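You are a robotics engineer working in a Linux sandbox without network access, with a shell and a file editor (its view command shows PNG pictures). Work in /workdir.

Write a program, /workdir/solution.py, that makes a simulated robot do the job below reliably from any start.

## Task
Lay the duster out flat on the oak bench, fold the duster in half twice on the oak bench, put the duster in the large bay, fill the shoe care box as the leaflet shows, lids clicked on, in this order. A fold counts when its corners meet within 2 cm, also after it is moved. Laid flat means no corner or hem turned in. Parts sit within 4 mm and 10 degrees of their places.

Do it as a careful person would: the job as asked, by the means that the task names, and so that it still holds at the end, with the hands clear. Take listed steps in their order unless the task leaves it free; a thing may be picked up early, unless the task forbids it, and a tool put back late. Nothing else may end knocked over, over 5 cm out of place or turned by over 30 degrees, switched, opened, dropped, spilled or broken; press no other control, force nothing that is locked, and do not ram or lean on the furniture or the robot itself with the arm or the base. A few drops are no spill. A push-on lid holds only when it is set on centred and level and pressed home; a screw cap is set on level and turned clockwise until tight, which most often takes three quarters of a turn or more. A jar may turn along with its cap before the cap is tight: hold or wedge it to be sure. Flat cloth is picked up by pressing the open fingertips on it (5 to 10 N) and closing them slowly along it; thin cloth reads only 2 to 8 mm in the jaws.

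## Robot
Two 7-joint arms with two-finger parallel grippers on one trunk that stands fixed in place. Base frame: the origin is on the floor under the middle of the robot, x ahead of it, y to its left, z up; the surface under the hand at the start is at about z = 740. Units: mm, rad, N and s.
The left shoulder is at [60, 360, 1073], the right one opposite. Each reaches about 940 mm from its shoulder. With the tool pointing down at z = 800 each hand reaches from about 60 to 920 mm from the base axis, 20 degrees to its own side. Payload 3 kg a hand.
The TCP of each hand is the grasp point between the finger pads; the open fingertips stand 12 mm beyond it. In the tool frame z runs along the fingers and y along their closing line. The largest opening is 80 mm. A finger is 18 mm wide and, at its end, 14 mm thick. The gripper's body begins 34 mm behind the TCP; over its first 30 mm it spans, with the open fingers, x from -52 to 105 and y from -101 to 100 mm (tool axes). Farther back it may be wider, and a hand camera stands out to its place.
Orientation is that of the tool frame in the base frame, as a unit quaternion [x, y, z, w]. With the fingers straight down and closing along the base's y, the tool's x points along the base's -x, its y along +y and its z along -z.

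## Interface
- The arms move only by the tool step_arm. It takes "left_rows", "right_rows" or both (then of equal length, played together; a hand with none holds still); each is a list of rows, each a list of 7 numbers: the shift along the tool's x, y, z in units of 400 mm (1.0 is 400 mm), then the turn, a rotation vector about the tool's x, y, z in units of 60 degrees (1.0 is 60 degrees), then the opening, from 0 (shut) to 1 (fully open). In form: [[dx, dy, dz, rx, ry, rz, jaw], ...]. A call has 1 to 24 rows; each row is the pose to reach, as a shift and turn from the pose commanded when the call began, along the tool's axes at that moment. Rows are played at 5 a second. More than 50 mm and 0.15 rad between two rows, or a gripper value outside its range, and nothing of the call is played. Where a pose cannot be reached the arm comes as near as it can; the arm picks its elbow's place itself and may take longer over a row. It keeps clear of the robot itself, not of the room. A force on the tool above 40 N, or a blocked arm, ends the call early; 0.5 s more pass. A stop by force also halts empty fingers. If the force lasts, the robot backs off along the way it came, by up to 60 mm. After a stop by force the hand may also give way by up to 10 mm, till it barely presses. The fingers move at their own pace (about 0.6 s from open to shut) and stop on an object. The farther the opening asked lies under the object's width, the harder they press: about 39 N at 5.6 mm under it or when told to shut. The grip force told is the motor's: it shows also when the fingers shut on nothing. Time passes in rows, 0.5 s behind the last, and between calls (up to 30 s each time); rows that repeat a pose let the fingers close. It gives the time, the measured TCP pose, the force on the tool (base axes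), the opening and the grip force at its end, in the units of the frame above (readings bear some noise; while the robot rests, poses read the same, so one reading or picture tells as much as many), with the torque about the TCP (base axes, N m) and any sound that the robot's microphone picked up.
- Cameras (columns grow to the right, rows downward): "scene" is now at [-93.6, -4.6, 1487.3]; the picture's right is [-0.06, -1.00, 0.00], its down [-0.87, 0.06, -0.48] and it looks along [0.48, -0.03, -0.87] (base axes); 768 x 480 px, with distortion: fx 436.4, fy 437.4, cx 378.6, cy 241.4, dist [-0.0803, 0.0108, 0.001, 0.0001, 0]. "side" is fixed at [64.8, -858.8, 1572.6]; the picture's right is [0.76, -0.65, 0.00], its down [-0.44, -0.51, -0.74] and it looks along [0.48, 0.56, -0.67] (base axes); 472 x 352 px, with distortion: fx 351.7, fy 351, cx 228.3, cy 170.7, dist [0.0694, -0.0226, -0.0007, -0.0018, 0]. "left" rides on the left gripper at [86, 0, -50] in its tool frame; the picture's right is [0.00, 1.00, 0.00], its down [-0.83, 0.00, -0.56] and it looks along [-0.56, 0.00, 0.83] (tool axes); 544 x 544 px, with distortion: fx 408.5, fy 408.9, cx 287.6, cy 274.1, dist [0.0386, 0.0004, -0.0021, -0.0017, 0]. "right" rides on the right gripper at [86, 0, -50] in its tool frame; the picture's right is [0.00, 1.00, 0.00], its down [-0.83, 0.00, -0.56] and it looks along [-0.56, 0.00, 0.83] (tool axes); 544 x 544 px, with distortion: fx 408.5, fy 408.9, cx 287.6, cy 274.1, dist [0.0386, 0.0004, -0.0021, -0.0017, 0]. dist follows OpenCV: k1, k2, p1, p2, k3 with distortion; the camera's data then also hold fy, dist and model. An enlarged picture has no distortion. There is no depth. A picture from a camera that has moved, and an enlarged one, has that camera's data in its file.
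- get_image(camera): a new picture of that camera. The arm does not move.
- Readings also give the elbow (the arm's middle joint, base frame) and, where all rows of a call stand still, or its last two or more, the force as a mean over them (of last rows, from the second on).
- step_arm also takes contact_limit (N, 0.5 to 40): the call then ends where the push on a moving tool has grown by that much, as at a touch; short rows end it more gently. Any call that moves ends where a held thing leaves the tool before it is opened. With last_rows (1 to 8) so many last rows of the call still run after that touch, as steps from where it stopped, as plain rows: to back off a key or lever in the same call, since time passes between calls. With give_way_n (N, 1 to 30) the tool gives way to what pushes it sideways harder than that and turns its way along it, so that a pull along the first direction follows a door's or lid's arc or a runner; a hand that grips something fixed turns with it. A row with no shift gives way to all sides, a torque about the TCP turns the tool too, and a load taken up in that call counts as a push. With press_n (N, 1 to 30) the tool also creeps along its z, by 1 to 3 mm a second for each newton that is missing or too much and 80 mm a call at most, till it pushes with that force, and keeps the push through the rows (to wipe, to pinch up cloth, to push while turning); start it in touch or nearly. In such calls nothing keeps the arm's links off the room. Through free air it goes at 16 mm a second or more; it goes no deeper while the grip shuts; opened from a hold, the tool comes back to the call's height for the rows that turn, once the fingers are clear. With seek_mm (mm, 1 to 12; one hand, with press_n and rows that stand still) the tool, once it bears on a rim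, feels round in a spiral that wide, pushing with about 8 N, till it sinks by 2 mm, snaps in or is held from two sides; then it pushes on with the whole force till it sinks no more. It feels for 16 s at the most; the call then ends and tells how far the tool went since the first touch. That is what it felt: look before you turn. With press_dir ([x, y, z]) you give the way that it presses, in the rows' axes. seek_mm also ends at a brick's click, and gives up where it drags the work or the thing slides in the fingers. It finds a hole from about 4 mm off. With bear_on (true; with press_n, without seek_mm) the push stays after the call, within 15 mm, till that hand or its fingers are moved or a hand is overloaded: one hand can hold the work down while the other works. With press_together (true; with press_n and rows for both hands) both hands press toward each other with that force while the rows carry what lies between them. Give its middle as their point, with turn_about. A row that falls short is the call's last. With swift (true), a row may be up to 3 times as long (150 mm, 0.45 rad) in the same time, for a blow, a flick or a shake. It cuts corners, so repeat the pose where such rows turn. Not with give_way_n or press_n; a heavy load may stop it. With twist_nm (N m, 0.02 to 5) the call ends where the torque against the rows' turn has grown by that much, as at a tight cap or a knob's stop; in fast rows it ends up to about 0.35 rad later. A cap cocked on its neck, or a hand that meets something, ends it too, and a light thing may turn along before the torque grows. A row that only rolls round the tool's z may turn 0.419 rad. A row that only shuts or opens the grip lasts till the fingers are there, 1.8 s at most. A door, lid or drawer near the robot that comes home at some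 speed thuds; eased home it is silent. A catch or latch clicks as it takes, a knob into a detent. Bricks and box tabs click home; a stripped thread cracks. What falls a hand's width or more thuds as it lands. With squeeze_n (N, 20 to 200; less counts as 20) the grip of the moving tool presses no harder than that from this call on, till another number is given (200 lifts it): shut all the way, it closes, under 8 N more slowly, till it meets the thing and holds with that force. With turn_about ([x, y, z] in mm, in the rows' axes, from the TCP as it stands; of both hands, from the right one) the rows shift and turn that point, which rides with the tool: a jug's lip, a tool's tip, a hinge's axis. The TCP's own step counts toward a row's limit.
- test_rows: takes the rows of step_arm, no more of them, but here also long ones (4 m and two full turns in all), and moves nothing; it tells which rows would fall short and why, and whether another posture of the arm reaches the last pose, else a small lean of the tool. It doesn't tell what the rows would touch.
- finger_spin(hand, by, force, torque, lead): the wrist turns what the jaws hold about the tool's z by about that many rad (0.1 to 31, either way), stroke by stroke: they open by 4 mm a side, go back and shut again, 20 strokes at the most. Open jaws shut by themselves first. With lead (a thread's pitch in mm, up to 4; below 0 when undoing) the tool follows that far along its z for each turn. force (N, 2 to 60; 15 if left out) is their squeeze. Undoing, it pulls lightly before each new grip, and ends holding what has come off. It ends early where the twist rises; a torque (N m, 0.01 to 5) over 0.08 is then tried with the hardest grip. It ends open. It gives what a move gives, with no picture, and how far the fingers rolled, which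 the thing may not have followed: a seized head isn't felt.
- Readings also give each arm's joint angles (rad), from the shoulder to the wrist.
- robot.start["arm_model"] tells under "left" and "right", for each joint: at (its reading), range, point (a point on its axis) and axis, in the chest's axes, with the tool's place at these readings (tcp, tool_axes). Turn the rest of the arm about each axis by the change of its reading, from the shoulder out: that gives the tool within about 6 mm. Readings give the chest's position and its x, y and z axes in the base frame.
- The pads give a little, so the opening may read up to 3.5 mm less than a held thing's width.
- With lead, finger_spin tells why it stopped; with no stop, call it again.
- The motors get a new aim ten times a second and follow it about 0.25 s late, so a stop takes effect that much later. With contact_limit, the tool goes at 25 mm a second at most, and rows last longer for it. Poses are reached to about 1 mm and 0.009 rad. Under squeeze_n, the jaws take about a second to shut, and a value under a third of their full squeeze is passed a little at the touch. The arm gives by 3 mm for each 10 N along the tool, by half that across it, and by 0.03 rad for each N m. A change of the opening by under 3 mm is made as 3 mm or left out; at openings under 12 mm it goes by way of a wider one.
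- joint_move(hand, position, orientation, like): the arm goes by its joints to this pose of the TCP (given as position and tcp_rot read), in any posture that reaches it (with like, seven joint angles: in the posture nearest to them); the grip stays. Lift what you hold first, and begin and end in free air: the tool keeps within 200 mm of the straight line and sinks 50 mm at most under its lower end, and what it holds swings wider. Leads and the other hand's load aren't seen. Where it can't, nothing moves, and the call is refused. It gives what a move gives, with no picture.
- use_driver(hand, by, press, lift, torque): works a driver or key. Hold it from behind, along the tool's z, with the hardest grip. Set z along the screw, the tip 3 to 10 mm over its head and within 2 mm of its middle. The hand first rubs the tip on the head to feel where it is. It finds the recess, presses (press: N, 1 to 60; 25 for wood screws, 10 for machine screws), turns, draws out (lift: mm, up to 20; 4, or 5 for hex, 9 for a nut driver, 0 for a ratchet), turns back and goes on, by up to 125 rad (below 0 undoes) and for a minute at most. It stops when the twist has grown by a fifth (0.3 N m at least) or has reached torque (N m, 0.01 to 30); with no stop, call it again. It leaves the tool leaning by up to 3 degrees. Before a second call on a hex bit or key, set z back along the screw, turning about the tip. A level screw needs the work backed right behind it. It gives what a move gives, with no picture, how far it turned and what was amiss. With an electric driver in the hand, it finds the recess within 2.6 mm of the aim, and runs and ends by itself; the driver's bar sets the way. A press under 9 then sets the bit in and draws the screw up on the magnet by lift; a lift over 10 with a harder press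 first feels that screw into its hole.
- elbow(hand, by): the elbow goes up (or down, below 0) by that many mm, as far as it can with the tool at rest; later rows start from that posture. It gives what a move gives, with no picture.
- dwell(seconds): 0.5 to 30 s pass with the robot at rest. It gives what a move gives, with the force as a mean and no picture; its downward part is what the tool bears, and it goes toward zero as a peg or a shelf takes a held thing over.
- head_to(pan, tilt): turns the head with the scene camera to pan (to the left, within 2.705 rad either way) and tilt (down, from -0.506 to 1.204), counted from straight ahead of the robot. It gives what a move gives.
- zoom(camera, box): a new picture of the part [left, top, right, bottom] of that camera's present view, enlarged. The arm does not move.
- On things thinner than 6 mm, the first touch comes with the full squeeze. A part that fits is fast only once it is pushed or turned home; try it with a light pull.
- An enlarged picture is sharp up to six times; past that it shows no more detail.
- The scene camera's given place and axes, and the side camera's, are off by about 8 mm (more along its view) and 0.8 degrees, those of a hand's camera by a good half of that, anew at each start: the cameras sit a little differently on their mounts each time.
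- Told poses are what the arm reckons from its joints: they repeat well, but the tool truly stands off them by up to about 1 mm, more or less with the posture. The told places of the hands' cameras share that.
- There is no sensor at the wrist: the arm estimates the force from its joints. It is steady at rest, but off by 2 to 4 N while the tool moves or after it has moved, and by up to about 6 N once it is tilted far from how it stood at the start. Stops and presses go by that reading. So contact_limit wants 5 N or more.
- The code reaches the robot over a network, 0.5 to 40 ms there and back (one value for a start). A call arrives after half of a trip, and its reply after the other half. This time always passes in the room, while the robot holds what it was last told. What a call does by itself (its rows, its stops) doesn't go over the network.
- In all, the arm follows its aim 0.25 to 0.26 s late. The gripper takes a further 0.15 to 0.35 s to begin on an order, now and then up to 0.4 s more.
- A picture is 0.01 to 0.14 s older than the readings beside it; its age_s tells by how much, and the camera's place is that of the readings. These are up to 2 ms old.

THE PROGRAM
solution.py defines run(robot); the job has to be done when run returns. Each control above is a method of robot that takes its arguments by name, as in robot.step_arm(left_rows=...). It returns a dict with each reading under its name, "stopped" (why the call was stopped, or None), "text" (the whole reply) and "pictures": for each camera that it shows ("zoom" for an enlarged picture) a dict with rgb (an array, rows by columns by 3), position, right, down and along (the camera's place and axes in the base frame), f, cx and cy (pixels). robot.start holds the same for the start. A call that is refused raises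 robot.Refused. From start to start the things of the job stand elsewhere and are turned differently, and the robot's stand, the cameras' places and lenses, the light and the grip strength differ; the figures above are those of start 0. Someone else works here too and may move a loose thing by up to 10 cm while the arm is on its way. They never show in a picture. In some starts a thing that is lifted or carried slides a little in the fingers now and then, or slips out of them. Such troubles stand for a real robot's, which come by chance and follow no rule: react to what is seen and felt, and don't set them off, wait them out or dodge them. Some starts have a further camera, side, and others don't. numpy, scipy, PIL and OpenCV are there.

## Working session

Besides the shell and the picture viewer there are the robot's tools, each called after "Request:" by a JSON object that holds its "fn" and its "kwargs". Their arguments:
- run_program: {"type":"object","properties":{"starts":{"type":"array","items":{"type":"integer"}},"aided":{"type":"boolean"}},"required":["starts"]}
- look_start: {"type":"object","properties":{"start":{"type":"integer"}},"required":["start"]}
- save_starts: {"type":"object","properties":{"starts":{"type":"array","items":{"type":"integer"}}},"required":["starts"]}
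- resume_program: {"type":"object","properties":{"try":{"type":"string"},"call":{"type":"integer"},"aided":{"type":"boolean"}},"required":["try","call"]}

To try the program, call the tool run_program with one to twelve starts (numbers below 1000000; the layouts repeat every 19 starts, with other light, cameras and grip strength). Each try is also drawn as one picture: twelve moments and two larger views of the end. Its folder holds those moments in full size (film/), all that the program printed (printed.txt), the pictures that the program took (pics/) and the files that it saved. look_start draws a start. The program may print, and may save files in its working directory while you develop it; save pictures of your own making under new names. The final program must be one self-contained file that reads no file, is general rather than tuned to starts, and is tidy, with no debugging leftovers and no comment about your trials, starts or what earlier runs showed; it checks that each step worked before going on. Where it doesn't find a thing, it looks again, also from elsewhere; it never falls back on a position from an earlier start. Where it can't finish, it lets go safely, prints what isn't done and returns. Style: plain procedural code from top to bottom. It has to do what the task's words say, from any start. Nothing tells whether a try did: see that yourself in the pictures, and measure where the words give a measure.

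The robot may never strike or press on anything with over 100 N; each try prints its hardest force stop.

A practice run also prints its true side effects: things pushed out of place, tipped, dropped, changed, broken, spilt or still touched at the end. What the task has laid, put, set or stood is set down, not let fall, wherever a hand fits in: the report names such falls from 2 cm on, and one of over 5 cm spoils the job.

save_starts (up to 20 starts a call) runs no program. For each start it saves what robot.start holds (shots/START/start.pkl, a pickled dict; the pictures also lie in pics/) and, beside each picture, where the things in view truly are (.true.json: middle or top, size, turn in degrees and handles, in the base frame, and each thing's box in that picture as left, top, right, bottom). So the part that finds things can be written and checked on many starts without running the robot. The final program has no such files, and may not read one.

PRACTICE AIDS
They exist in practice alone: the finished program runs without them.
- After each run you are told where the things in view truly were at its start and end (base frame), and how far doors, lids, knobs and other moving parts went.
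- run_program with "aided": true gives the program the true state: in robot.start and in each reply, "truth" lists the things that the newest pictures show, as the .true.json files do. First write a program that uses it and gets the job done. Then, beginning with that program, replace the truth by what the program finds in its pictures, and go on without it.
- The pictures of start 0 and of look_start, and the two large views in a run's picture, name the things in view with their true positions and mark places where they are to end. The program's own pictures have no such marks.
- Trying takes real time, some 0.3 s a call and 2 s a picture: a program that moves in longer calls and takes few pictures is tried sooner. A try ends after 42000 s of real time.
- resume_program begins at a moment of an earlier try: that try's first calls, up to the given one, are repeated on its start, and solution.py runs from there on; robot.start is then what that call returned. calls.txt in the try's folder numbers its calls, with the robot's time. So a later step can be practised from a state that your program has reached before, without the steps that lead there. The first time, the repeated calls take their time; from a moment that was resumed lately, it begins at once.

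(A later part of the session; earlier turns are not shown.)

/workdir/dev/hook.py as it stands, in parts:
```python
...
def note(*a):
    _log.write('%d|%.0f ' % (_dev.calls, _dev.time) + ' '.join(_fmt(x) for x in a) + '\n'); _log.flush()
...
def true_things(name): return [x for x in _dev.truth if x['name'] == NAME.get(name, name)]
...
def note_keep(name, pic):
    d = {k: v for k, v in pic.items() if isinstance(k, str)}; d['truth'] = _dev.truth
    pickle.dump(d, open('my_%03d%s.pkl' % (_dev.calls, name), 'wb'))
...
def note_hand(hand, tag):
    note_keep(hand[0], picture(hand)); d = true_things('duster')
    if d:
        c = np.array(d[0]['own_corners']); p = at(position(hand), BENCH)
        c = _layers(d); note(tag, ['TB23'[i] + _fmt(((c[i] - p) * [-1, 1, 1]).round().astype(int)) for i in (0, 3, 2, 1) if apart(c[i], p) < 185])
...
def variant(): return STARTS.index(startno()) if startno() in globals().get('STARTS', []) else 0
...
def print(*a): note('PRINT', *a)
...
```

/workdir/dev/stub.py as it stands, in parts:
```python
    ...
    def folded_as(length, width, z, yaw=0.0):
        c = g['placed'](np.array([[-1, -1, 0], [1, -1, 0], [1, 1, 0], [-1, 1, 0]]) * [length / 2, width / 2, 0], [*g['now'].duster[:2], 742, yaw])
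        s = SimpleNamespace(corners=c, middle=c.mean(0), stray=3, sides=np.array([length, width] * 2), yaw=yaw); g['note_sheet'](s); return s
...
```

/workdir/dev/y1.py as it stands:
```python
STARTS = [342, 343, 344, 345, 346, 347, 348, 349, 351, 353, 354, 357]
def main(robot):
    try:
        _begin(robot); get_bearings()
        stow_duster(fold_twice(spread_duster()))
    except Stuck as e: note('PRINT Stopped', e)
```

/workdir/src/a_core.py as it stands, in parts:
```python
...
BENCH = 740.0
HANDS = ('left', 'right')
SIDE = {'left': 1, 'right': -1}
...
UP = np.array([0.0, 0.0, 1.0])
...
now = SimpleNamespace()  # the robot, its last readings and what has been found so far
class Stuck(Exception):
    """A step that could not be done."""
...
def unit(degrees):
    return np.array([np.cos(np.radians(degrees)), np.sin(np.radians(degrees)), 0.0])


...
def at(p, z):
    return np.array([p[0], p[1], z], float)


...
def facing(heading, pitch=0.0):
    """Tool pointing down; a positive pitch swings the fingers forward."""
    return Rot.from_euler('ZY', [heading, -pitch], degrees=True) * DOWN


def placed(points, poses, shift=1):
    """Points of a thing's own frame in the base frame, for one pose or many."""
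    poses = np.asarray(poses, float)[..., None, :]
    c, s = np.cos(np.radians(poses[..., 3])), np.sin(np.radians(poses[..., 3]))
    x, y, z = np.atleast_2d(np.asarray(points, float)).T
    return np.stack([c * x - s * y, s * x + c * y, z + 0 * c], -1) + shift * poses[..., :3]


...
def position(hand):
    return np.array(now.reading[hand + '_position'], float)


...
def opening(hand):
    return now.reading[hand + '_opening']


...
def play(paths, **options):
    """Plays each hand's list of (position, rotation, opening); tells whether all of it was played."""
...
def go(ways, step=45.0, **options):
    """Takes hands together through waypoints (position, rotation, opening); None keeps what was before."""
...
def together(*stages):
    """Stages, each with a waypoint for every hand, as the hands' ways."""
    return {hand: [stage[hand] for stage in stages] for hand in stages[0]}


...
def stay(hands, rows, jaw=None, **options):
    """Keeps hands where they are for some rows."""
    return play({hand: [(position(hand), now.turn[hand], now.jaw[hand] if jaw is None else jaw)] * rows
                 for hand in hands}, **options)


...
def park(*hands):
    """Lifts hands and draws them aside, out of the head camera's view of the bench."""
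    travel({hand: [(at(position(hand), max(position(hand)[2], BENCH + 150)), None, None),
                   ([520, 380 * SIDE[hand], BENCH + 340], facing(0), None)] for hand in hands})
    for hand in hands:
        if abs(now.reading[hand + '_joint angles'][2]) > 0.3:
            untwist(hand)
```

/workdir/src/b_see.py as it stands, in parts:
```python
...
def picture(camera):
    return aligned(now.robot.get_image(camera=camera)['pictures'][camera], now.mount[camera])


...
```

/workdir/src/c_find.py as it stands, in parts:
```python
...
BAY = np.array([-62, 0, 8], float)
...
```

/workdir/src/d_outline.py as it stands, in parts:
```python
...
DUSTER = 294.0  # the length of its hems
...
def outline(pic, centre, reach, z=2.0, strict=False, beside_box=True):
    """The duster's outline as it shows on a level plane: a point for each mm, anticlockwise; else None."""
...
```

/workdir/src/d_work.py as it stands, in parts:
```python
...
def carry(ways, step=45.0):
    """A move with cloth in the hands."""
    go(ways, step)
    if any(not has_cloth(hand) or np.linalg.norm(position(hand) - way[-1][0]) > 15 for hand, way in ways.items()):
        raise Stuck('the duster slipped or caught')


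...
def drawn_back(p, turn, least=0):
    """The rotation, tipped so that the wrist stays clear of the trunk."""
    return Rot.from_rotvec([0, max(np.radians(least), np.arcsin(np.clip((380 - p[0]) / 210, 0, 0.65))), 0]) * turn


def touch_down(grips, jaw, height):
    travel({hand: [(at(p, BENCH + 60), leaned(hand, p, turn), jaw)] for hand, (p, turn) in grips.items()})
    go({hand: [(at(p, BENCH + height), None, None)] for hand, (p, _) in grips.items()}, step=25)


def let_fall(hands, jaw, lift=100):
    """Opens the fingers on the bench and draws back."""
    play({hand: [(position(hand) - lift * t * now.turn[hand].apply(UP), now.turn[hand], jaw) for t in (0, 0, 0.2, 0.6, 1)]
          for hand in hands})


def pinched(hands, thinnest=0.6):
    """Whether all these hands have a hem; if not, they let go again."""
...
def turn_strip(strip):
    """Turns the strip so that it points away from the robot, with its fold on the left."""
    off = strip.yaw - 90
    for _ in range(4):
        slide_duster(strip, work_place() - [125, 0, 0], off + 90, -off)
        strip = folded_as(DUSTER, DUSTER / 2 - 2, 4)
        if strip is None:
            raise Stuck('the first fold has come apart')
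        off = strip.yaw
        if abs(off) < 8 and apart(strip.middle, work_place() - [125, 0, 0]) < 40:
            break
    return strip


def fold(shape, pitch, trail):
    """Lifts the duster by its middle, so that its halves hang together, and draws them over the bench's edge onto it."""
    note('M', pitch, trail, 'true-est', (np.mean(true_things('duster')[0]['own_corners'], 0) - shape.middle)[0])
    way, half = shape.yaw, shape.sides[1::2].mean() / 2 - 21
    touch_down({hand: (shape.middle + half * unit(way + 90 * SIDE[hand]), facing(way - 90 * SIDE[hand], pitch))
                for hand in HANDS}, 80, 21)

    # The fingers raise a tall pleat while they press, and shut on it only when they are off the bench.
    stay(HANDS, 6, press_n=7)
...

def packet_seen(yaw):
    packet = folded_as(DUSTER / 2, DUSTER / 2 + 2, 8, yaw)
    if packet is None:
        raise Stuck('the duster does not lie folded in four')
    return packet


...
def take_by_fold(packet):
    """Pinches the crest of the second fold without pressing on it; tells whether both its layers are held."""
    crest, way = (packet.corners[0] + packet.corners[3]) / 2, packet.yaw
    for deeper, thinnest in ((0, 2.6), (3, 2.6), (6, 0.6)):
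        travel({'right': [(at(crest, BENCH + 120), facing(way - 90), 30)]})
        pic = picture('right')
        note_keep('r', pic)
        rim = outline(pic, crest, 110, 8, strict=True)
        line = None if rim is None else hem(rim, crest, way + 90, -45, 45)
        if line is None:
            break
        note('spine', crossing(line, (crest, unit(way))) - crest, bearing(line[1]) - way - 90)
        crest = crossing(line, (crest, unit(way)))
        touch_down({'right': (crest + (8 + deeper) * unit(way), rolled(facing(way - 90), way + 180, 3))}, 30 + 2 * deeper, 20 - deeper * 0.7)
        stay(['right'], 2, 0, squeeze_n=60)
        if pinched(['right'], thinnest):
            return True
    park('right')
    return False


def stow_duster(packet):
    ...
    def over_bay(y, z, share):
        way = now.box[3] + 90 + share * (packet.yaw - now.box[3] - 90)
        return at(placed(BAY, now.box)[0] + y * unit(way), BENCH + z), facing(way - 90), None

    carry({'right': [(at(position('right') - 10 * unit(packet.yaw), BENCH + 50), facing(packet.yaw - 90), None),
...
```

```bash
cd /workdir && cp src/d_work.py dev/d_work_061.py.txt && python3 - <<'E'
s=open('src/d_work.py').read()
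a=s.index('def fold(shape'); b=s.index('def packet_seen')
s=s[:a]+'''def gather(hands, wide, narrow):
    """Presses the open fingertips on the cloth and raises a pleat between them."""
    go({hand: [(at(position(hand), BENCH + 21), None, wide)] for hand in hands}, step=25)
    stay(hands, 6, press_n=7)
    play({hand: [(position(hand), now.turn[hand], jaw) for jaw in (wide, narrow)] for hand in hands}, press_n=7, squeeze_n=60)


def clamp(hands):
    """Shuts the fingers on a pleat once they are off the bench."""
    go({hand: [(at(position(hand), BENCH + 26), None, max(13, opening(hand)))] for hand in hands})
    stay(hands, 2, 0, squeeze_n=60)


def fold(shape, pitch, trail, style=None):
    """Lifts the duster by its middle, so that its halves hang together, and draws them over the bench's edge onto it."""
    note('M', style, trail, 'true-est', (np.mean(true_things('duster')[0]['own_corners'], 0) - shape.middle)[0])
    way, half = shape.yaw + 1, shape.sides[1::2].mean() / 2 - 21
    hands = HANDS
    if style == 'single':
        hands, half, pitch, way = ['right'], 0, 0, shape.yaw
    middle = shape.middle + (0 if style is None else 3 * unit(way + 90))
    touch_down({hand: (middle + half * unit(way + 90 * SIDE[hand]), facing(way - 90 * SIDE[hand], pitch))
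                for hand in hands}, 44 if style == 'twice' else 80, 40)
    if style == 'left':
        gather(['left'], 80, 13)
        clamp(['left'])
        note_hand('right', 'closed0')
        gather(['right'], 80, 13)
    elif style == 'lead':
        gather(['left'], 80, 50)
        note_hand('right', 'closed0')
        go({'right': [(at(position('right'), BENCH + 21), None, 80)]}, step=25)
        stay(HANDS, 6, press_n=7)
        play({hand: [(position(hand), now.turn[hand], jaw) for jaw in (now.jaw[hand], 13)] for hand in hands}, press_n=7, squeeze_n=60)
    elif style == 'twice':
        gather(HANDS, 44, 18)
        note_hand('right', 'closed0')
        go({hand: [(at(position(hand), BENCH + z), None, jaw) for z, jaw in ((26, 18), (30, 66), (30, 66), (30, 66))] for hand in hands})
        gather(HANDS, 66, 13)
    else:
        gather(hands, 80, 13)
    note_hand('right', 'closed1')
    if style and len(hands) > 1: note_keep('l', picture('left'))
    clamp(['right'] if style == 'left' else hands)
    if style: note_hand('right', 'closed2')
    if not pinched(hands):
        raise Stuck("the duster's middle could not be picked up")
    x, y, _ = np.mean([position(hand) for hand in hands], axis=0)

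    def held_at(x, y, z, way=0.0, least=0):
        return {hand: (p, drawn_back(p, facing(way - 90 * SIDE[hand], pitch), least), None)
                for hand in hands for p in [at([x, y, 0] + half * unit(way + 90 * SIDE[hand]), BENCH + z)]}

    lane = max(y, -75) if pitch else y
    carry(together(held_at(x, y, 90, way), held_at(x, y, 175, way), held_at(now.edge - 28, lane, 175, 0, trail)), 25)
    note_hand('right', 'hang'); note([opening(hand) for hand in hands])
    way = ((-28, 95), (0, 78), (60, 65), (185, 45), (220, 28))
    carry(together(*(held_at(now.edge + x, lane, z, 0, trail) for x, z in way)), 18)
    if style: note_hand('right', 'landed2')
    let_fall(hands, 36)
    go({hand: [(position(hand) + [0, 30 * SIDE[hand], 40], None, 80)] for hand in hands})
    park(*hands)
    now.duster = np.array([now.edge + 175, lane, BENCH])


def fold_twice(flat):
    """Folds the duster, turns it and folds it again; gives its outline."""
    fold(flat, 0, 8)
    strip = folded_as(DUSTER / 2, DUSTER, 6)
    if strip is None:
        raise Stuck('the first fold is not even')
    fold(turn_strip(strip), 10, 0, ('left', 'single', 'twice', 'lead')[variant() % 4])
    return packet_seen(180)


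'''+s[b:]
s=s.replace("strip = folded_as(DUSTER, DUSTER / 2 - 2, 4)","strip = folded_as(DUSTER, DUSTER / 2 - 2, 6)")
s=s.replace("""    for deeper, thinnest in ((0, 2.6), (3, 2.6), (6, 0.6)):""","""    for deeper, thinnest in ((0, 0.6), (3, 0.6), (6, 0.6)):""")
s=s.replace("""        return at(placed(BAY, now.box)[0] + y * unit(way), BENCH + z), facing(way - 90), None
""","""        turn = rolled(facing(way - 90), way, 14 * (1 - share))
        return at(placed(BAY, now.box)[0] + y * unit(way), BENCH + z), turn, None
""")
open('src/d_work.py','w').write(s)
E
python3 - <<'E'
import numpy as np
from scipy.spatial.transform import Rotation as Rot
exec(open('/workdir/src/a_core.py').read())
def rolled(turn, way, degrees): return Rot.from_rotvec(np.radians(degrees) * unit(way + 90)) * turn
# packet yaw (way) points from the fold toward the hems; box at -way side
way=80
t=rolled(facing(way-90),way,14); print(t.apply(UP), unit(way))
E
sed -i '1s/.*/STARTS = [361, 362, 363, 364, 365, 366, 367, 368, 370, 372, 373, 376]/' dev/y1.py; cat dev/build.sh; dev/build.sh dev/y1.py; N=8 P=0.0 python3 dev/stub.py 049_start133 361 362 363 364 2>&1 | tail -20
```

```text
[-0.0420093  -0.23824656 -0.97029573] [0.17364818 0.98480775 0.        ]
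#!/bin/bash
# usage: dev/build.sh [extra experiment file]
cd /workdir; cat src/[a-z]_*.py dev/hook.py $@ > solution.py; python3 -m py_compile solution.py && echo built
built
363 ok 146.8 119
94|114 landed2 [T[17,-30,1],3[-38,-83,17],2[64,-92,6],B[102,23,1]]
97|120 OPEN 0.27 [[504,-127,757],[449,-74,741],[364,-21,741],[402,-136,746]] [[147,149,147,149],3,180]
100|125 slide from 763.0 0.00 -95.7
103|132 OPEN 0.27 [[504,-127,757],[449,-74,741],[364,-21,741],[402,-136,746]] [[147,149,147,149],3,84]
105|134 spine [0.00,0.00,0.00] 0.00
108|137 pinched [[right,[504.2,-251.6,760.0],2.5]]
111|139 place 118 score 0.36 moved [-0.88,0.88,0.00,-0.57] true-est [0.45,0.57]
119|147 END real 20.4

364 ok 145.5 118
93|113 landed2 [T[17,-30,1],3[-38,-83,17],2[64,-92,6],B[102,23,1]]
96|118 OPEN 0.27 [[504,-127,757],[449,-74,741],[364,-21,741],[402,-136,746]] [[147,149,147,149],3,180]
99|124 slide from 763.0 0.00 -95.7
102|131 OPEN 0.27 [[504,-127,757],[449,-74,741],[364,-21,741],[402,-136,746]] [[147,149,147,149],3,84]
104|133 spine [0.00,0.00,0.00] 0.00
107|135 pinched [[right,[504.2,-251.6,760.0],2.5]]
110|137 place 118 score 0.36 moved [-0.88,0.88,0.00,-0.57] true-est [0.45,0.57]
118|146 END real 27.9
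```

Request:
{"fn": "run_program", "kwargs": {"starts": [361,362,363,364,365,366,367,368,370,372,373,376], "aided": true}}

```text
start 361: the program ran to its end; ended at 190 s after 124 calls; force stops 0; side effects: none; picture: runs/062_start361/film.png
truly, at the start (base frame, mm): duster middle [439.0, -38.0, 758.0], its own corners [[504.0, -127.0, 757.0], [449.0, -74.0, 741.0], [364.0, -21.0, 741.0], [402.0, -136.0, 746.0]], 27% lying open; oak bench top [645.0, -62.0, 740.0], turned -90.0 degrees; large bay top [488.0, -406.0, 748.0], turned -96.0 degrees; shoe care box middle [550.0, -413.0, 758.0], turned -96.0 degrees; polish tin middle [471.0, 247.0, 755.0], turned -94.0 degrees; polish tin middle [482.0, 397.0, 755.0], turned -94.0 degrees; polish tin middle [476.0, 322.0, 755.0], turned -94.0 degrees; polish dauber middle [692.0, 326.0, 790.0], turned -94.0 degrees; polish dauber middle [697.0, 386.0, 790.0], turned -94.0 degrees; shining brush middle [631.0, 270.0, 763.0], turned -94.0 degrees; polish lid middle [561.0, 315.0, 750.0], turned -94.0 degrees; polish lid middle [556.0, 241.0, 750.0], turned -94.0 degrees; polish lid middle [567.0, 390.0, 750.0], turned -94.0 degrees; shoe care leaflet middle [775.0, -62.0, 873.0], turned -90.0 degrees; polish tray middle [576.0, 314.0, 756.0], turned -94.0 degrees
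truly, at the end (base frame, mm): duster middle [438.0, 19.0, 742.0], its own corners [[284.0, -118.0, 743.0], [577.0, -121.0, 741.0], [582.0, 111.0, 752.0], [312.0, 131.0, 760.0]], 90% lying open; oak bench top [645.0, -62.0, 740.0], turned -90.0 degrees; large bay top [488.0, -406.0, 748.0], turned -96.0 degrees; shoe care box middle [550.0, -413.0, 758.0], turned -96.0 degrees; polish tin middle [471.0, 247.0, 755.0], turned -94.0 degrees; polish tin middle [482.0, 397.0, 755.0], turned -94.0 degrees; polish tin middle [476.0, 322.0, 755.0], turned -94.0 degrees; polish dauber middle [692.0, 326.0, 790.0], turned -94.0 degrees; polish dauber middle [697.0, 386.0, 790.0], turned -94.0 degrees; shining brush middle [631.0, 270.0, 763.0], turned -94.0 degrees; polish lid middle [561.0, 315.0, 750.0], turned -94.0 degrees; polish lid middle [556.0, 241.0, 750.0], turned -94.0 degrees; polish lid middle [567.0, 390.0, 750.0], turned -94.0 degrees; polish tray middle [576.0, 314.0, 756.0], turned -94.0 degrees; yellow t-shirt middle [742.0, 549.0, 772.0], its own corners (two of the hem, then the upper outer ends) [[821.0, 553.0, 741.0], [749.0, 545.0, 741.0], [693.0, 647.0, 741.0], [797.0, 472.0, 741.0]], the middle of its top edge [658.0, 571.0, 745.0], 20% lying open

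start 362: the program ran to its end; ended at 211 s after 142 calls; force stops 0; side effects: none; picture: runs/062_start362/film.png
truly, at the start (base frame, mm): duster middle [539.0, -138.0, 758.0], its own corners [[604.0, -227.0, 757.0], [549.0, -174.0, 741.0], [464.0, -121.0, 741.0], [502.0, -236.0, 746.0]], 27% lying open; oak bench top [745.0, -162.0, 740.0], turned -90.0 degrees; large bay top [546.0, -499.0, 748.0], turned -82.0 degrees; shoe care box middle [608.0, -490.0, 758.0], turned -82.0 degrees; polish tin middle [563.0, 116.0, 755.0], turned -91.0 degrees; polish tin middle [564.0, 266.0, 755.0], turned -91.0 degrees; polish tin middle [564.0, 191.0, 755.0], turned -91.0 degrees; polish dauber middle [779.0, 209.0, 790.0], turned -91.0 degrees; polish dauber middle [779.0, 269.0, 790.0], turned -91.0 degrees; shining brush middle [721.0, 149.0, 763.0], turned -91.0 degrees; polish lid middle [649.0, 190.0, 750.0], turned -91.0 degrees; polish lid middle [648.0, 115.0, 750.0], turned -91.0 degrees; polish lid middle [649.0, 265.0, 750.0], turned -91.0 degrees
truly, at the end (base frame, mm): duster middle [548.0, -509.0, 755.0], its own corners [[469.0, -465.0, 755.0], [470.0, -480.0, 754.0], [472.0, -449.0, 749.0], [471.0, -435.0, 749.0]], 26% lying open; oak bench top [745.0, -162.0, 740.0], turned -90.0 degrees; large bay top [546.0, -499.0, 748.0], turned -82.0 degrees; shoe care box middle [608.0, -490.0, 758.0], turned -82.0 degrees; polish tin middle [563.0, 116.0, 755.0], turned -91.0 degrees; polish tin middle [564.0, 266.0, 755.0], turned -91.0 degrees; polish tin middle [564.0, 191.0, 755.0], turned -91.0 degrees; polish dauber middle [779.0, 209.0, 790.0], turned -91.0 degrees; polish dauber middle [779.0, 269.0, 790.0], turned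 -91.0 degrees; shining brush middle [721.0, 149.0, 763.0], turned -91.0 degrees; polish lid middle [649.0, 190.0, 750.0], turned -91.0 degrees; polish lid middle [648.0, 115.0, 750.0], turned -91.0 degrees; polish lid middle [649.0, 265.0, 750.0], turned -91.0 degrees; polish tray middle [664.0, 190.0, 756.0], turned -91.0 degrees

start 363: the program ran to its end; ended at 209 s after 140 calls; force stops 0; side effects: none; picture: runs/062_start363/film.png
truly, at the start (base frame, mm): duster middle [539.0, 62.0, 758.0], its own corners [[604.0, -27.0, 757.0], [549.0, 26.0, 741.0], [464.0, 79.0, 741.0], [502.0, -36.0, 746.0]], 27% lying open; oak bench top [745.0, 38.0, 740.0], turned -90.0 degrees; large bay top [617.0, -260.0, 748.0], turned -98.0 degrees; shoe care box middle [679.0, -268.0, 758.0], turned -98.0 degrees; polish tin middle [560.0, 293.0, 755.0], turned -90.0 degrees; polish tin middle [560.0, 443.0, 755.0], turned -90.0 degrees; polish tin middle [560.0, 368.0, 755.0], turned -90.0 degrees; polish dauber middle [775.0, 388.0, 790.0], turned -90.0 degrees; polish dauber middle [775.0, 448.0, 790.0], turned -90.0 degrees; shining brush middle [718.0, 328.0, 763.0], turned -90.0 degrees; polish lid middle [645.0, 368.0, 750.0], turned -90.0 degrees; polish lid middle [645.0, 293.0, 750.0], turned -90.0 degrees; polish lid middle [645.0, 443.0, 750.0], turned -90.0 degrees; polish tray middle [660.0, 368.0, 756.0], turned -90.0 degrees; shoe care leaflet middle [875.0, 38.0, 873.0], turned -90.0 degrees
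truly, at the end (base frame, mm): duster middle [626.0, -263.0, 755.0], its own corners [[587.0, -169.0, 750.0], [573.0, -189.0, 751.0], [559.0, -192.0, 749.0], [609.0, -174.0, 749.0]], 26% lying open; oak bench top [745.0, 38.0, 740.0], turned -90.0 degrees; large bay top [617.0, -260.0, 748.0], turned -98.0 degrees; shoe care box middle [679.0, -268.0, 758.0], turned -98.0 degrees; polish tin middle [560.0, 293.0, 755.0], turned -90.0 degrees; polish tin middle [560.0, 443.0, 755.0], turned -90.0 degrees; polish tin middle [560.0, 368.0, 755.0], turned -90.0 degrees; polish dauber middle [775.0, 388.0, 790.0], turned -90.0 degrees; polish dauber middle [775.0, 448.0, 790.0], turned -90.0 degrees; shining brush middle [718.0, 328.0, 763.0], turned -90.0 degrees; polish lid middle [645.0, 368.0, 750.0], turned -90.0 degrees; polish lid middle [645.0, 293.0, 750.0], turned -90.0 degrees; polish lid middle [645.0, 443.0, 750.0], turned -90.0 degrees; polish tray middle [660.0, 368.0, 756.0], turned -90.0 degrees

start 364: the program ran to its end; ended at 223 s after 141 calls; force stops 0; side effects: none; picture: runs/062_start364/film.png
truly, at the start (base frame, mm): duster middle [539.0, -38.0, 758.0], its own corners [[604.0, -127.0, 757.0], [549.0, -74.0, 741.0], [464.0, -21.0, 741.0], [502.0, -136.0, 746.0]], 27% lying open; oak bench top [745.0, -62.0, 740.0], turned -90.0 degrees; large bay top [568.0, -354.0, 748.0], turned -105.0 degrees; shoe care box middle [629.0, -370.0, 758.0], turned -105.0 degrees; polish tin middle [574.0, 218.0, 755.0], turned -91.0 degrees; polish tin middle [576.0, 368.0, 755.0], turned -91.0 degrees; polish tin middle [575.0, 293.0, 755.0], turned -91.0 degrees; polish dauber middle [790.0, 310.0, 790.0], turned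 -91.0 degrees; polish dauber middle [791.0, 370.0, 790.0], turned -91.0 degrees; shining brush middle [733.0, 251.0, 763.0], turned -91.0 degrees; polish lid middle [660.0, 292.0, 750.0], turned -91.0 degrees; polish lid middle [659.0, 217.0, 750.0], turned -91.0 degrees; polish lid middle [661.0, 367.0, 750.0], turned -91.0 degrees; polish tray middle [675.0, 292.0, 756.0], turned -91.0 degrees; yellow t-shirt middle [842.0, 549.0, 772.0], its own corners (two of the hem, then the upper outer ends) [[921.0, 553.0, 741.0], [849.0, 545.0, 741.0], [793.0, 648.0, 741.0], [896.0, 472.0, 741.0]], the middle of its top edge [758.0, 572.0, 745.0], 20% lying open; shoe care leaflet middle [875.0, -62.0, 873.0], turned -90.0 degrees
truly, at the end (base frame, mm): duster middle [534.0, -395.0, 755.0], its own corners [[525.0, -292.0, 752.0], [516.0, -314.0, 755.0], [500.0, -308.0, 749.0], [532.0, -296.0, 749.0]], 25% lying open; oak bench top [745.0, -62.0, 740.0], turned -90.0 degrees; large bay top [552.0, -375.0, 748.0], turned -105.0 degrees; shoe care box middle [612.0, -391.0, 758.0], turned -105.0 degrees; polish tin middle [574.0, 218.0, 755.0], turned -91.0 degrees; polish tin middle [576.0, 368.0, 755.0], turned -91.0 degrees; polish tin middle [575.0, 293.0, 755.0], turned -91.0 degrees; polish dauber middle [790.0, 310.0, 790.0], turned -91.0 degrees; polish dauber middle [791.0, 370.0, 790.0], turned -91.0 degrees; shining brush middle [733.0, 251.0, 763.0], turned -91.0 degrees; polish lid middle [660.0, 292.0, 750.0], turned -91.0 degrees; polish lid middle [659.0, 217.0, 750.0], turned -91.0 degrees; polish lid middle [661.0, 367.0, 750.0], turned -91.0 degrees; polish tray middle [675.0, 292.0, 756.0], turned -91.0 degrees

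start 365: the program ran to its end; ended at 223 s after 149 calls; force stops 0; side effects: none; picture: runs/062_start365/film.png
truly, at the start (base frame, mm): duster middle [489.0, 12.0, 758.0], its own corners [[554.0, -77.0, 757.0], [499.0, -24.0, 741.0], [414.0, 29.0, 741.0], [452.0, -86.0, 746.0]], 27% lying open; oak bench top [695.0, -12.0, 740.0], turned -90.0 degrees; large bay top [537.0, -342.0, 748.0], turned -97.0 degrees; shoe care box middle [599.0, -350.0, 758.0], turned -97.0 degrees; polish tin middle [510.0, 244.0, 755.0], turned -90.0 degrees; polish tin middle [510.0, 394.0, 755.0], turned -90.0 degrees; polish tin middle [510.0, 319.0, 755.0], turned -90.0 degrees; polish dauber middle [725.0, 339.0, 790.0], turned -90.0 degrees; polish dauber middle [725.0, 399.0, 790.0], turned -90.0 degrees; shining brush middle [668.0, 279.0, 763.0], turned -90.0 degrees; polish lid middle [595.0, 319.0, 750.0], turned -90.0 degrees; polish lid middle [595.0, 244.0, 750.0], turned -90.0 degrees; polish lid middle [595.0, 394.0, 750.0], turned -90.0 degrees; polish tray middle [610.0, 319.0, 756.0], turned -90.0 degrees; shoe care leaflet middle [825.0, -12.0, 873.0], turned -90.0 degrees
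truly, at the end (base frame, mm): duster middle [545.0, -340.0, 752.0], its own corners [[495.0, -263.0, 754.0], [479.0, -269.0, 751.0], [471.0, -262.0, 749.0], [500.0, -263.0, 750.0]], 28% lying open; oak bench top [695.0, -12.0, 740.0], turned -90.0 degrees; large bay top [537.0, -342.0, 748.0], turned -97.0 degrees; shoe care box middle [599.0, -350.0, 758.0], turned -97.0 degrees; polish tin middle [510.0, 244.0, 755.0], turned -90.0 degrees; polish tin middle [510.0, 394.0, 755.0], turned -90.0 degrees; polish tin middle [510.0, 319.0, 755.0], turned -90.0 degrees; polish dauber middle [725.0, 339.0, 790.0], turned -90.0 degrees; polish dauber middle [725.0, 399.0, 790.0], turned -90.0 degrees; shining brush middle [668.0, 279.0, 763.0], turned -90.0 degrees; polish lid middle [595.0, 319.0, 750.0], turned -90.0 degrees; polish lid middle [595.0, 244.0, 750.0], turned -90.0 degrees; polish lid middle [595.0, 394.0, 750.0], turned -90.0 degrees; polish tray middle [610.0, 319.0, 756.0], turned -90.0 degrees

start 366: the program ran to its end; ended at 170 s after 107 calls; force stops 0; side effects: none; picture: runs/062_start366/film.png
truly, at the start (base frame, mm): duster middle [489.0, 62.0, 758.0], its own corners [[554.0, -27.0, 757.0], [499.0, 26.0, 741.0], [414.0, 79.0, 741.0], [452.0, -36.0, 746.0]], 27% lying open; oak bench top [695.0, 38.0, 740.0], turned -90.0 degrees; large bay top [540.0, -303.0, 748.0], turned -97.0 degrees; shoe care box middle [602.0, -311.0, 758.0], turned -97.0 degrees; polish tin middle [507.0, 316.0, 755.0], turned -95.0 degrees; polish tin middle [520.0, 466.0, 755.0], turned -95.0 degrees; polish tin middle [513.0, 391.0, 755.0], turned -95.0 degrees; polish dauber middle [729.0, 392.0, 790.0], turned -95.0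 degrees; polish dauber middle [734.0, 452.0, 790.0], turned -95.0 degrees; shining brush middle [667.0, 338.0, 763.0], turned -95.0 degrees; polish lid middle [598.0, 384.0, 750.0], turned -95.0 degrees; polish lid middle [591.0, 309.0, 750.0], turned -95.0 degrees; polish lid middle [605.0, 458.0, 750.0], turned -95.0 degrees; polish tray middle [613.0, 382.0, 756.0], turned -95.0 degrees; shoe care leaflet middle [825.0, 38.0, 873.0], turned -90.0 degrees
truly, at the end (base frame, mm): duster middle [470.0, 44.0, 747.0], its own corners [[372.0, -3.0, 741.0], [406.0, -25.0, 743.0], [413.0, -27.0, 741.0], [413.0, -22.0, 743.0]], 26% lying open; oak bench top [695.0, 38.0, 740.0], turned -90.0 degrees; large bay top [540.0, -303.0, 748.0], turned -97.0 degrees; shoe care box middle [602.0, -311.0, 758.0], turned -97.0 degrees; polish tin middle [507.0, 316.0, 755.0], turned -95.0 degrees; polish tin middle [520.0, 466.0, 755.0], turned -95.0 degrees; polish tin middle [513.0, 391.0, 755.0], turned -95.0 degrees; polish dauber middle [729.0, 392.0, 790.0], turned -95.0 degrees; polish dauber middle [734.0, 452.0, 790.0], turned -95.0 degrees; shining brush middle [667.0, 338.0, 763.0], turned -95.0 degrees; polish lid middle [598.0, 384.0, 750.0], turned -95.0 degrees; polish lid middle [591.0, 309.0, 750.0], turned -95.0 degrees; polish lid middle [605.0, 458.0, 750.0], turned -95.0 degrees; polish tray middle [613.0, 382.0, 756.0], turned -95.0 degrees

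start 367: the program ran to its end; ended at 213 s after 140 calls; force stops 0; side effects: none; picture: runs/062_start367/film.png
truly, at the start (base frame, mm): duster middle [439.0, 12.0, 758.0], its own corners [[504.0, -77.0, 757.0], [449.0, -24.0, 741.0], [364.0, 29.0, 741.0], [402.0, -86.0, 746.0]], 27% lying open; oak bench top [645.0, -12.0, 740.0], turned -90.0 degrees; large bay top [481.0, -314.0, 748.0], turned -121.0 degrees; shoe care box middle [535.0, -346.0, 758.0], turned -121.0 degrees; polish tin middle [474.0, 269.0, 755.0], turned -90.0 degrees; polish tin middle [473.0, 419.0, 755.0], turned -90.0 degrees; polish tin middle [473.0, 344.0, 755.0], turned -90.0 degrees; polish dauber middle [688.0, 366.0, 790.0], turned -90.0 degrees; polish dauber middle [688.0, 426.0, 790.0], turned -90.0 degrees; shining brush middle [632.0, 305.0, 763.0], turned -90.0 degrees; polish lid middle [558.0, 344.0, 750.0], turned -90.0 degrees; polish lid middle [559.0, 269.0, 750.0], turned -90.0 degrees; polish lid middle [558.0, 419.0, 750.0], turned -90.0 degrees; polish tray middle [573.0, 345.0, 756.0], turned -90.0 degrees; shoe care leaflet middle [775.0, -12.0, 873.0], turned -90.0 degrees
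truly, at the end (base frame, mm): duster middle [476.0, -322.0, 753.0], its own corners [[452.0, -227.0, 753.0], [436.0, -236.0, 749.0], [447.0, -222.0, 749.0], [463.0, -232.0, 751.0]], 26% lying open; oak bench top [645.0, -12.0, 740.0], turned -90.0 degrees; large bay top [481.0, -314.0, 748.0], turned -121.0 degrees; shoe care box middle [535.0, -346.0, 758.0], turned -121.0 degrees; polish tin middle [474.0, 269.0, 755.0], turned -90.0 degrees; polish tin middle [473.0, 419.0, 755.0], turned -90.0 degrees; polish tin middle [473.0, 344.0, 755.0], turned -90.0 degrees; polish dauber middle [688.0, 366.0, 790.0], turned -90.0 degrees; polish dauber middle [688.0, 426.0, 790.0], turned -90.0 degrees; shining brush middle [632.0, 305.0, 763.0], turned -90.0 degrees; polish lid middle [558.0, 344.0, 750.0], turned -90.0 degrees; polish lid middle [559.0, 269.0, 750.0], turned -90.0 degrees; polish lid middle [558.0, 419.0, 750.0], turned -90.0 degrees; polish tray middle [573.0, 345.0, 756.0], turned -90.0 degrees; yellow t-shirt middle [742.0, 599.0, 772.0], its own corners (two of the hem, then the upper outer ends) [[821.0, 603.0, 741.0], [749.0, 595.0, 741.0], [693.0, 698.0, 741.0], [796.0, 522.0, 741.0]], the middle of its top edge [658.0, 622.0, 745.0], 20% lying open

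start 368: the program ran to its end; ended at 227 s after 150 calls; force stops 0; side effects: none; picture: runs/062_start368/film.png
truly, at the start (base frame, mm): duster middle [439.0, -38.0, 758.0], its own corners [[504.0, -127.0, 757.0], [449.0, -74.0, 741.0], [364.0, -21.0, 741.0], [402.0, -136.0, 746.0]], 27% lying open; oak bench top [645.0, -62.0, 740.0], turned -90.0 degrees; large bay top [466.0, -317.0, 748.0], turned -117.0 degrees; shoe care box middle [522.0, -346.0, 758.0], turned -117.0 degrees; polish tin middle [493.0, 231.0, 755.0], turned -91.0 degrees; polish tin middle [494.0, 381.0, 755.0], turned -91.0 degrees; polish tin middle [493.0, 306.0, 755.0], turned -91.0 degrees; polish dauber middle [709.0, 323.0, 790.0], turned -91.0 degrees; polish dauber middle [709.0, 383.0, 790.0], turned -91.0 degrees; shining brush middle [651.0, 264.0, 763.0], turned -91.0 degrees; polish lid middle [578.0, 305.0, 750.0], turned -91.0 degrees; polish lid middle [578.0, 230.0, 750.0], turned -91.0 degrees; polish lid middle [579.0, 380.0, 750.0], turned -91.0 degrees; shoe care leaflet middle [781.0, -58.0, 873.0], turned -90.0 degrees; polish tray middle [593.0, 305.0, 756.0], turned -91.0 degrees
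truly, at the end (base frame, mm): duster middle [465.0, -327.0, 753.0], its own corners [[438.0, -233.0, 756.0], [414.0, -258.0, 752.0], [437.0, -230.0, 749.0], [445.0, -235.0, 752.0]], 25% lying open; oak bench top [645.0, -62.0, 740.0], turned -90.0 degrees; large bay top [466.0, -317.0, 748.0], turned -117.0 degrees; shoe care box middle [522.0, -346.0, 758.0], turned -117.0 degrees; polish tin middle [493.0, 231.0, 755.0], turned -91.0 degrees; polish tin middle [494.0, 381.0, 755.0], turned -91.0 degrees; polish tin middle [493.0, 306.0, 755.0], turned -91.0 degrees; polish dauber middle [709.0, 323.0, 790.0], turned -91.0 degrees; polish dauber middle [709.0, 383.0, 790.0], turned -91.0 degrees; shining brush middle [651.0, 264.0, 763.0], turned -91.0 degrees; polish lid middle [578.0, 305.0, 750.0], turned -91.0 degrees; polish lid middle [578.0, 230.0, 750.0], turned -91.0 degrees; polish lid middle [579.0, 380.0, 750.0], turned -91.0 degrees; polish tray middle [593.0, 305.0, 756.0], turned -91.0 degrees; yellow t-shirt middle [742.0, 549.0, 772.0], its own corners (two of the hem, then the upper outer ends) [[821.0, 553.0, 741.0], [749.0, 545.0, 741.0], [693.0, 647.0, 741.0], [797.0, 472.0, 741.0]], the middle of its top edge [658.0, 571.0, 745.0], 20% lying open

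start 370: the program ran to its end; ended at 231 s after 150 calls; force stops 0; side effects: none; picture: runs/062_start370/film.png
truly, at the start (base frame, mm): duster middle [489.0, 62.0, 758.0], its own corners [[554.0, -27.0, 757.0], [499.0, 26.0, 741.0], [414.0, 79.0, 741.0], [452.0, -36.0, 746.0]], 27% lying open; oak bench top [695.0, 38.0, 740.0], turned -90.0 degrees; large bay top [555.0, -264.0, 748.0], turned -121.0 degrees; shoe care box middle [609.0, -296.0, 758.0], turned -121.0 degrees; polish tin middle [538.0, 334.0, 755.0], turned -93.0 degrees; polish tin middle [546.0, 484.0, 755.0], turned -93.0 degrees; polish tin middle [542.0, 409.0, 755.0], turned -93.0 degrees; polish dauber middle [758.0, 418.0, 790.0], turned -93.0 degrees; polish dauber middle [761.0, 478.0, 790.0], turned -93.0 degrees; shining brush middle [698.0, 361.0, 763.0], turned -93.0 degrees; polish lid middle [627.0, 405.0, 750.0], turned -93.0 degrees; polish lid middle [623.0, 330.0, 750.0], turned -93.0 degrees; polish lid middle [631.0, 480.0, 750.0], turned -93.0 degrees; polish tray middle [642.0, 404.0, 756.0], turned -93.0 degrees; shoe care leaflet middle [835.0, 43.0, 873.0], turned -90.0 degrees
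truly, at the end (base frame, mm): duster middle [561.0, -261.0, 752.0], its own corners [[551.0, -168.0, 757.0], [509.0, -185.0, 751.0], [523.0, -159.0, 749.0], [550.0, -169.0, 751.0]], 29% lying open; oak bench top [695.0, 38.0, 740.0], turned -90.0 degrees; large bay top [555.0, -264.0, 748.0], turned -121.0 degrees; shoe care box middle [609.0, -296.0, 758.0], turned -121.0 degrees; polish tin middle [538.0, 334.0, 755.0], turned -93.0 degrees; polish tin middle [546.0, 484.0, 755.0], turned -93.0 degrees; polish tin middle [542.0, 409.0, 755.0], turned -93.0 degrees; polish dauber middle [758.0, 418.0, 790.0], turned -93.0 degrees; polish dauber middle [761.0, 478.0, 790.0], turned -93.0 degrees; shining brush middle [698.0, 361.0, 763.0], turned -93.0 degrees; polish lid middle [627.0, 405.0, 750.0], turned -93.0 degrees; polish lid middle [623.0, 330.0, 750.0], turned -93.0 degrees; polish lid middle [631.0, 480.0, 750.0], turned -93.0 degrees; polish tray middle [642.0, 404.0, 756.0], turned -93.0 degrees

start 372: the program ran to its end; ended at 96 s after 68 calls; force stops 2, the hardest at 40 N; side effects: none; picture: runs/062_start372/film.png
truly, at the start (base frame, mm): duster middle [439.0, -88.0, 758.0], its own corners [[504.0, -177.0, 757.0], [449.0, -124.0, 741.0], [364.0, -71.0, 741.0], [402.0, -186.0, 746.0]], 27% lying open; oak bench top [645.0, -112.0, 740.0], turned -90.0 degrees; large bay top [478.0, -354.0, 748.0], turned -117.0 degrees; shoe care box middle [534.0, -382.0, 758.0], turned -117.0 degrees; polish tin middle [478.0, 170.0, 755.0], turned -87.0 degrees; polish tin middle [470.0, 319.0, 755.0], turned -87.0 degrees; polish tin middle [474.0, 245.0, 755.0], turned -87.0 degrees; polish dauber middle [688.0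, 276.0, 790.0], turned -87.0 degrees; polish dauber middle [685.0, 336.0, 790.0], turned -87.0 degrees; shining brush middle [634.0, 213.0, 763.0], turned -87.0 degrees; polish lid middle [559.0, 249.0, 750.0], turned -87.0 degrees; polish lid middle [563.0, 174.0, 750.0], turned -87.0 degrees; polish lid middle [555.0, 324.0, 750.0], turned -87.0 degrees; polish tray middle [574.0, 250.0, 756.0], turned -87.0 degrees; shoe care leaflet middle [775.0, -112.0, 873.0], turned -90.0 degrees
truly, at the end (base frame, mm): duster middle [427.0, -56.0, 741.0], its own corners [[574.0, 91.0, 743.0], [282.0, 86.0, 741.0], [282.0, -208.0, 748.0], [574.0, -195.0, 741.0]], 99% lying open; oak bench top [645.0, -112.0, 740.0], turned -90.0 degrees; large bay top [478.0, -354.0, 748.0], turned -117.0 degrees; shoe care box middle [534.0, -382.0, 758.0], turned -117.0 degrees; polish tin middle [478.0, 170.0, 755.0], turned -87.0 degrees; polish tin middle [470.0, 319.0, 755.0], turned -87.0 degrees; polish tin middle [474.0, 245.0, 755.0], turned -87.0 degrees; polish dauber middle [688.0, 276.0, 790.0], turned -87.0 degrees; polish dauber middle [685.0, 336.0, 790.0], turned -87.0 degrees; shining brush middle [634.0, 213.0, 763.0], turned -87.0 degrees; polish lid middle [559.0, 249.0, 750.0], turned -87.0 degrees; polish lid middle [563.0, 174.0, 750.0], turned -87.0 degrees; polish lid middle [555.0, 324.0, 750.0], turned -87.0 degrees; polish tray middle [574.0, 250.0, 756.0], turned -87.0 degrees; shoe care leaflet middle [775.0, -112.0, 873.0], turned -90.0 degrees

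start 373: the program ran to its end; ended at 181 s after 116 calls; force stops 2, the hardest at 40 N; side effects: none; picture: runs/062_start373/film.png
truly, at the start (base frame, mm): duster middle [439.0, -138.0, 758.0], its own corners [[504.0, -227.0, 757.0], [449.0, -174.0, 741.0], [364.0, -121.0, 741.0], [402.0, -236.0, 746.0]], 27% lying open; oak bench top [645.0, -162.0, 740.0], turned -90.0 degrees; large bay top [458.0, -450.0, 748.0], turned -115.0 degrees; shoe care box middle [515.0, -475.0, 758.0], turned -115.0 degrees; polish tin middle [458.0, 122.0, 755.0], turned -94.0 degrees; polish tin middle [469.0, 272.0, 755.0], turned -94.0 degrees; polish tin middle [464.0, 197.0, 755.0], turned -94.0 degrees; polish dauber middle [680.0, 201.0, 790.0], turned -94.0 degrees; polish dauber middle [684.0, 261.0, 790.0], turned -94.0 degrees; shining brush middle [618.0, 145.0, 763.0], turned -94.0 degrees; polish lid middle [549.0, 190.0, 750.0], turned -94.0 degrees; polish lid middle [543.0, 116.0, 750.0], turned -94.0 degrees; polish lid middle [554.0, 265.0, 750.0], turned -94.0 degrees; polish tray middle [563.0, 189.0, 756.0], turned -94.0 degrees; shoe care leaflet middle [788.0, -174.0, 873.0], turned -92.0 degrees
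truly, at the end (base frame, mm): duster middle [433.0, -71.0, 745.0], its own corners [[365.0, -132.0, 742.0], [364.0, -135.0, 743.0], [382.0, -162.0, 741.0], [345.0, -110.0, 741.0]], 28% lying open; oak bench top [645.0, -162.0, 740.0], turned -90.0 degrees; large bay top [458.0, -450.0, 748.0], turned -115.0 degrees; shoe care box middle [515.0, -475.0, 758.0], turned -115.0 degrees; polish tin middle [458.0, 122.0, 755.0], turned -94.0 degrees; polish tin middle [469.0, 272.0, 755.0], turned -94.0 degrees; polish tin middle [464.0, 197.0, 755.0], turned -94.0 degrees; polish dauber middle [680.0, 201.0, 790.0], turned -94.0 degrees; polish dauber middle [684.0, 261.0, 790.0], turned -94.0 degrees; shining brush middle [618.0, 145.0, 763.0], turned -94.0 degrees; polish lid middle [549.0, 190.0, 750.0], turned -94.0 degrees; polish lid middle [543.0, 116.0, 750.0], turned -94.0 degrees; polish lid middle [554.0, 265.0, 750.0], turned -94.0 degrees; yellow t-shirt middle [742.0, 449.0, 772.0], its own corners (two of the hem, then the upper outer ends) [[821.0, 453.0, 741.0], [749.0, 445.0, 741.0], [693.0, 548.0, 741.0], [797.0, 372.0, 741.0]], the middle of its top edge [658.0, 472.0, 745.0], 20% lying open; polish tray middle [563.0, 189.0, 756.0], turned -94.0 degrees; shoe care leaflet middle [788.0, -174.0, 873.0], turned -92.0 degrees

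start 376: the program ran to its end; ended at 203 s after 133 calls; force stops 0; side effects: none; picture: runs/062_start376/film.png
truly, at the start (base frame, mm): duster middle [589.0, 12.0, 758.0], its own corners [[654.0, -77.0, 757.0], [599.0, -24.0, 741.0], [514.0, 29.0, 741.0], [552.0, -86.0, 746.0]], 27% lying open; oak bench top [795.0, -12.0, 740.0], turned -90.0 degrees; large bay top [605.0, -251.0, 748.0], turned -112.0 degrees; shoe care box middle [663.0, -274.0, 758.0], turned -112.0 degrees; polish tin middle [608.0, 294.0, 755.0], turned -98.0 degrees; polish tin middle [629.0, 443.0, 755.0], turned -98.0 degrees; polish tin middle [619.0, 369.0, 755.0], turned -98.0 degrees; polish dauber middle [835.0, 358.0, 790.0], turned -98.0 degrees; polish dauber middle [843.0, 418.0, 790.0], turned -98.0 degrees; shining brush middle [770.0, 307.0, 763.0], turned -98.0 degrees; polish lid middle [703.0, 357.0, 750.0], turned -98.0 degrees; polish lid middle [693.0, 282.0, 750.0], turned -98.0 degrees; polish lid middle [714.0, 431.0, 750.0], turned -98.0 degrees; polish tray middle [718.0, 355.0, 756.0], turned -98.0 degrees
truly, at the end (base frame, mm): duster middle [604.0, -249.0, 752.0], its own corners [[571.0, -162.0, 756.0], [537.0, -182.0, 749.0], [559.0, -152.0, 749.0], [572.0, -162.0, 752.0]], 28% lying open; oak bench top [795.0, -12.0, 740.0], turned -90.0 degrees; large bay top [605.0, -251.0, 748.0], turned -112.0 degrees; shoe care box middle [663.0, -274.0, 758.0], turned -112.0 degrees; polish tin middle [608.0, 294.0, 755.0], turned -98.0 degrees; polish tin middle [629.0, 443.0, 755.0], turned -98.0 degrees; polish tin middle [619.0, 369.0, 755.0], turned -98.0 degrees; polish dauber middle [835.0, 358.0, 790.0], turned -98.0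 degrees; polish dauber middle [843.0, 418.0, 790.0], turned -98.0 degrees; shining brush middle [770.0, 307.0, 763.0], turned -98.0 degrees; polish lid middle [703.0, 357.0, 750.0], turned -98.0 degrees; polish lid middle [693.0, 282.0, 750.0], turned -98.0 degrees; polish lid middle [714.0, 431.0, 750.0], turned -98.0 degrees; polish tray middle [718.0, 355.0, 756.0], turned -98.0 degrees
```

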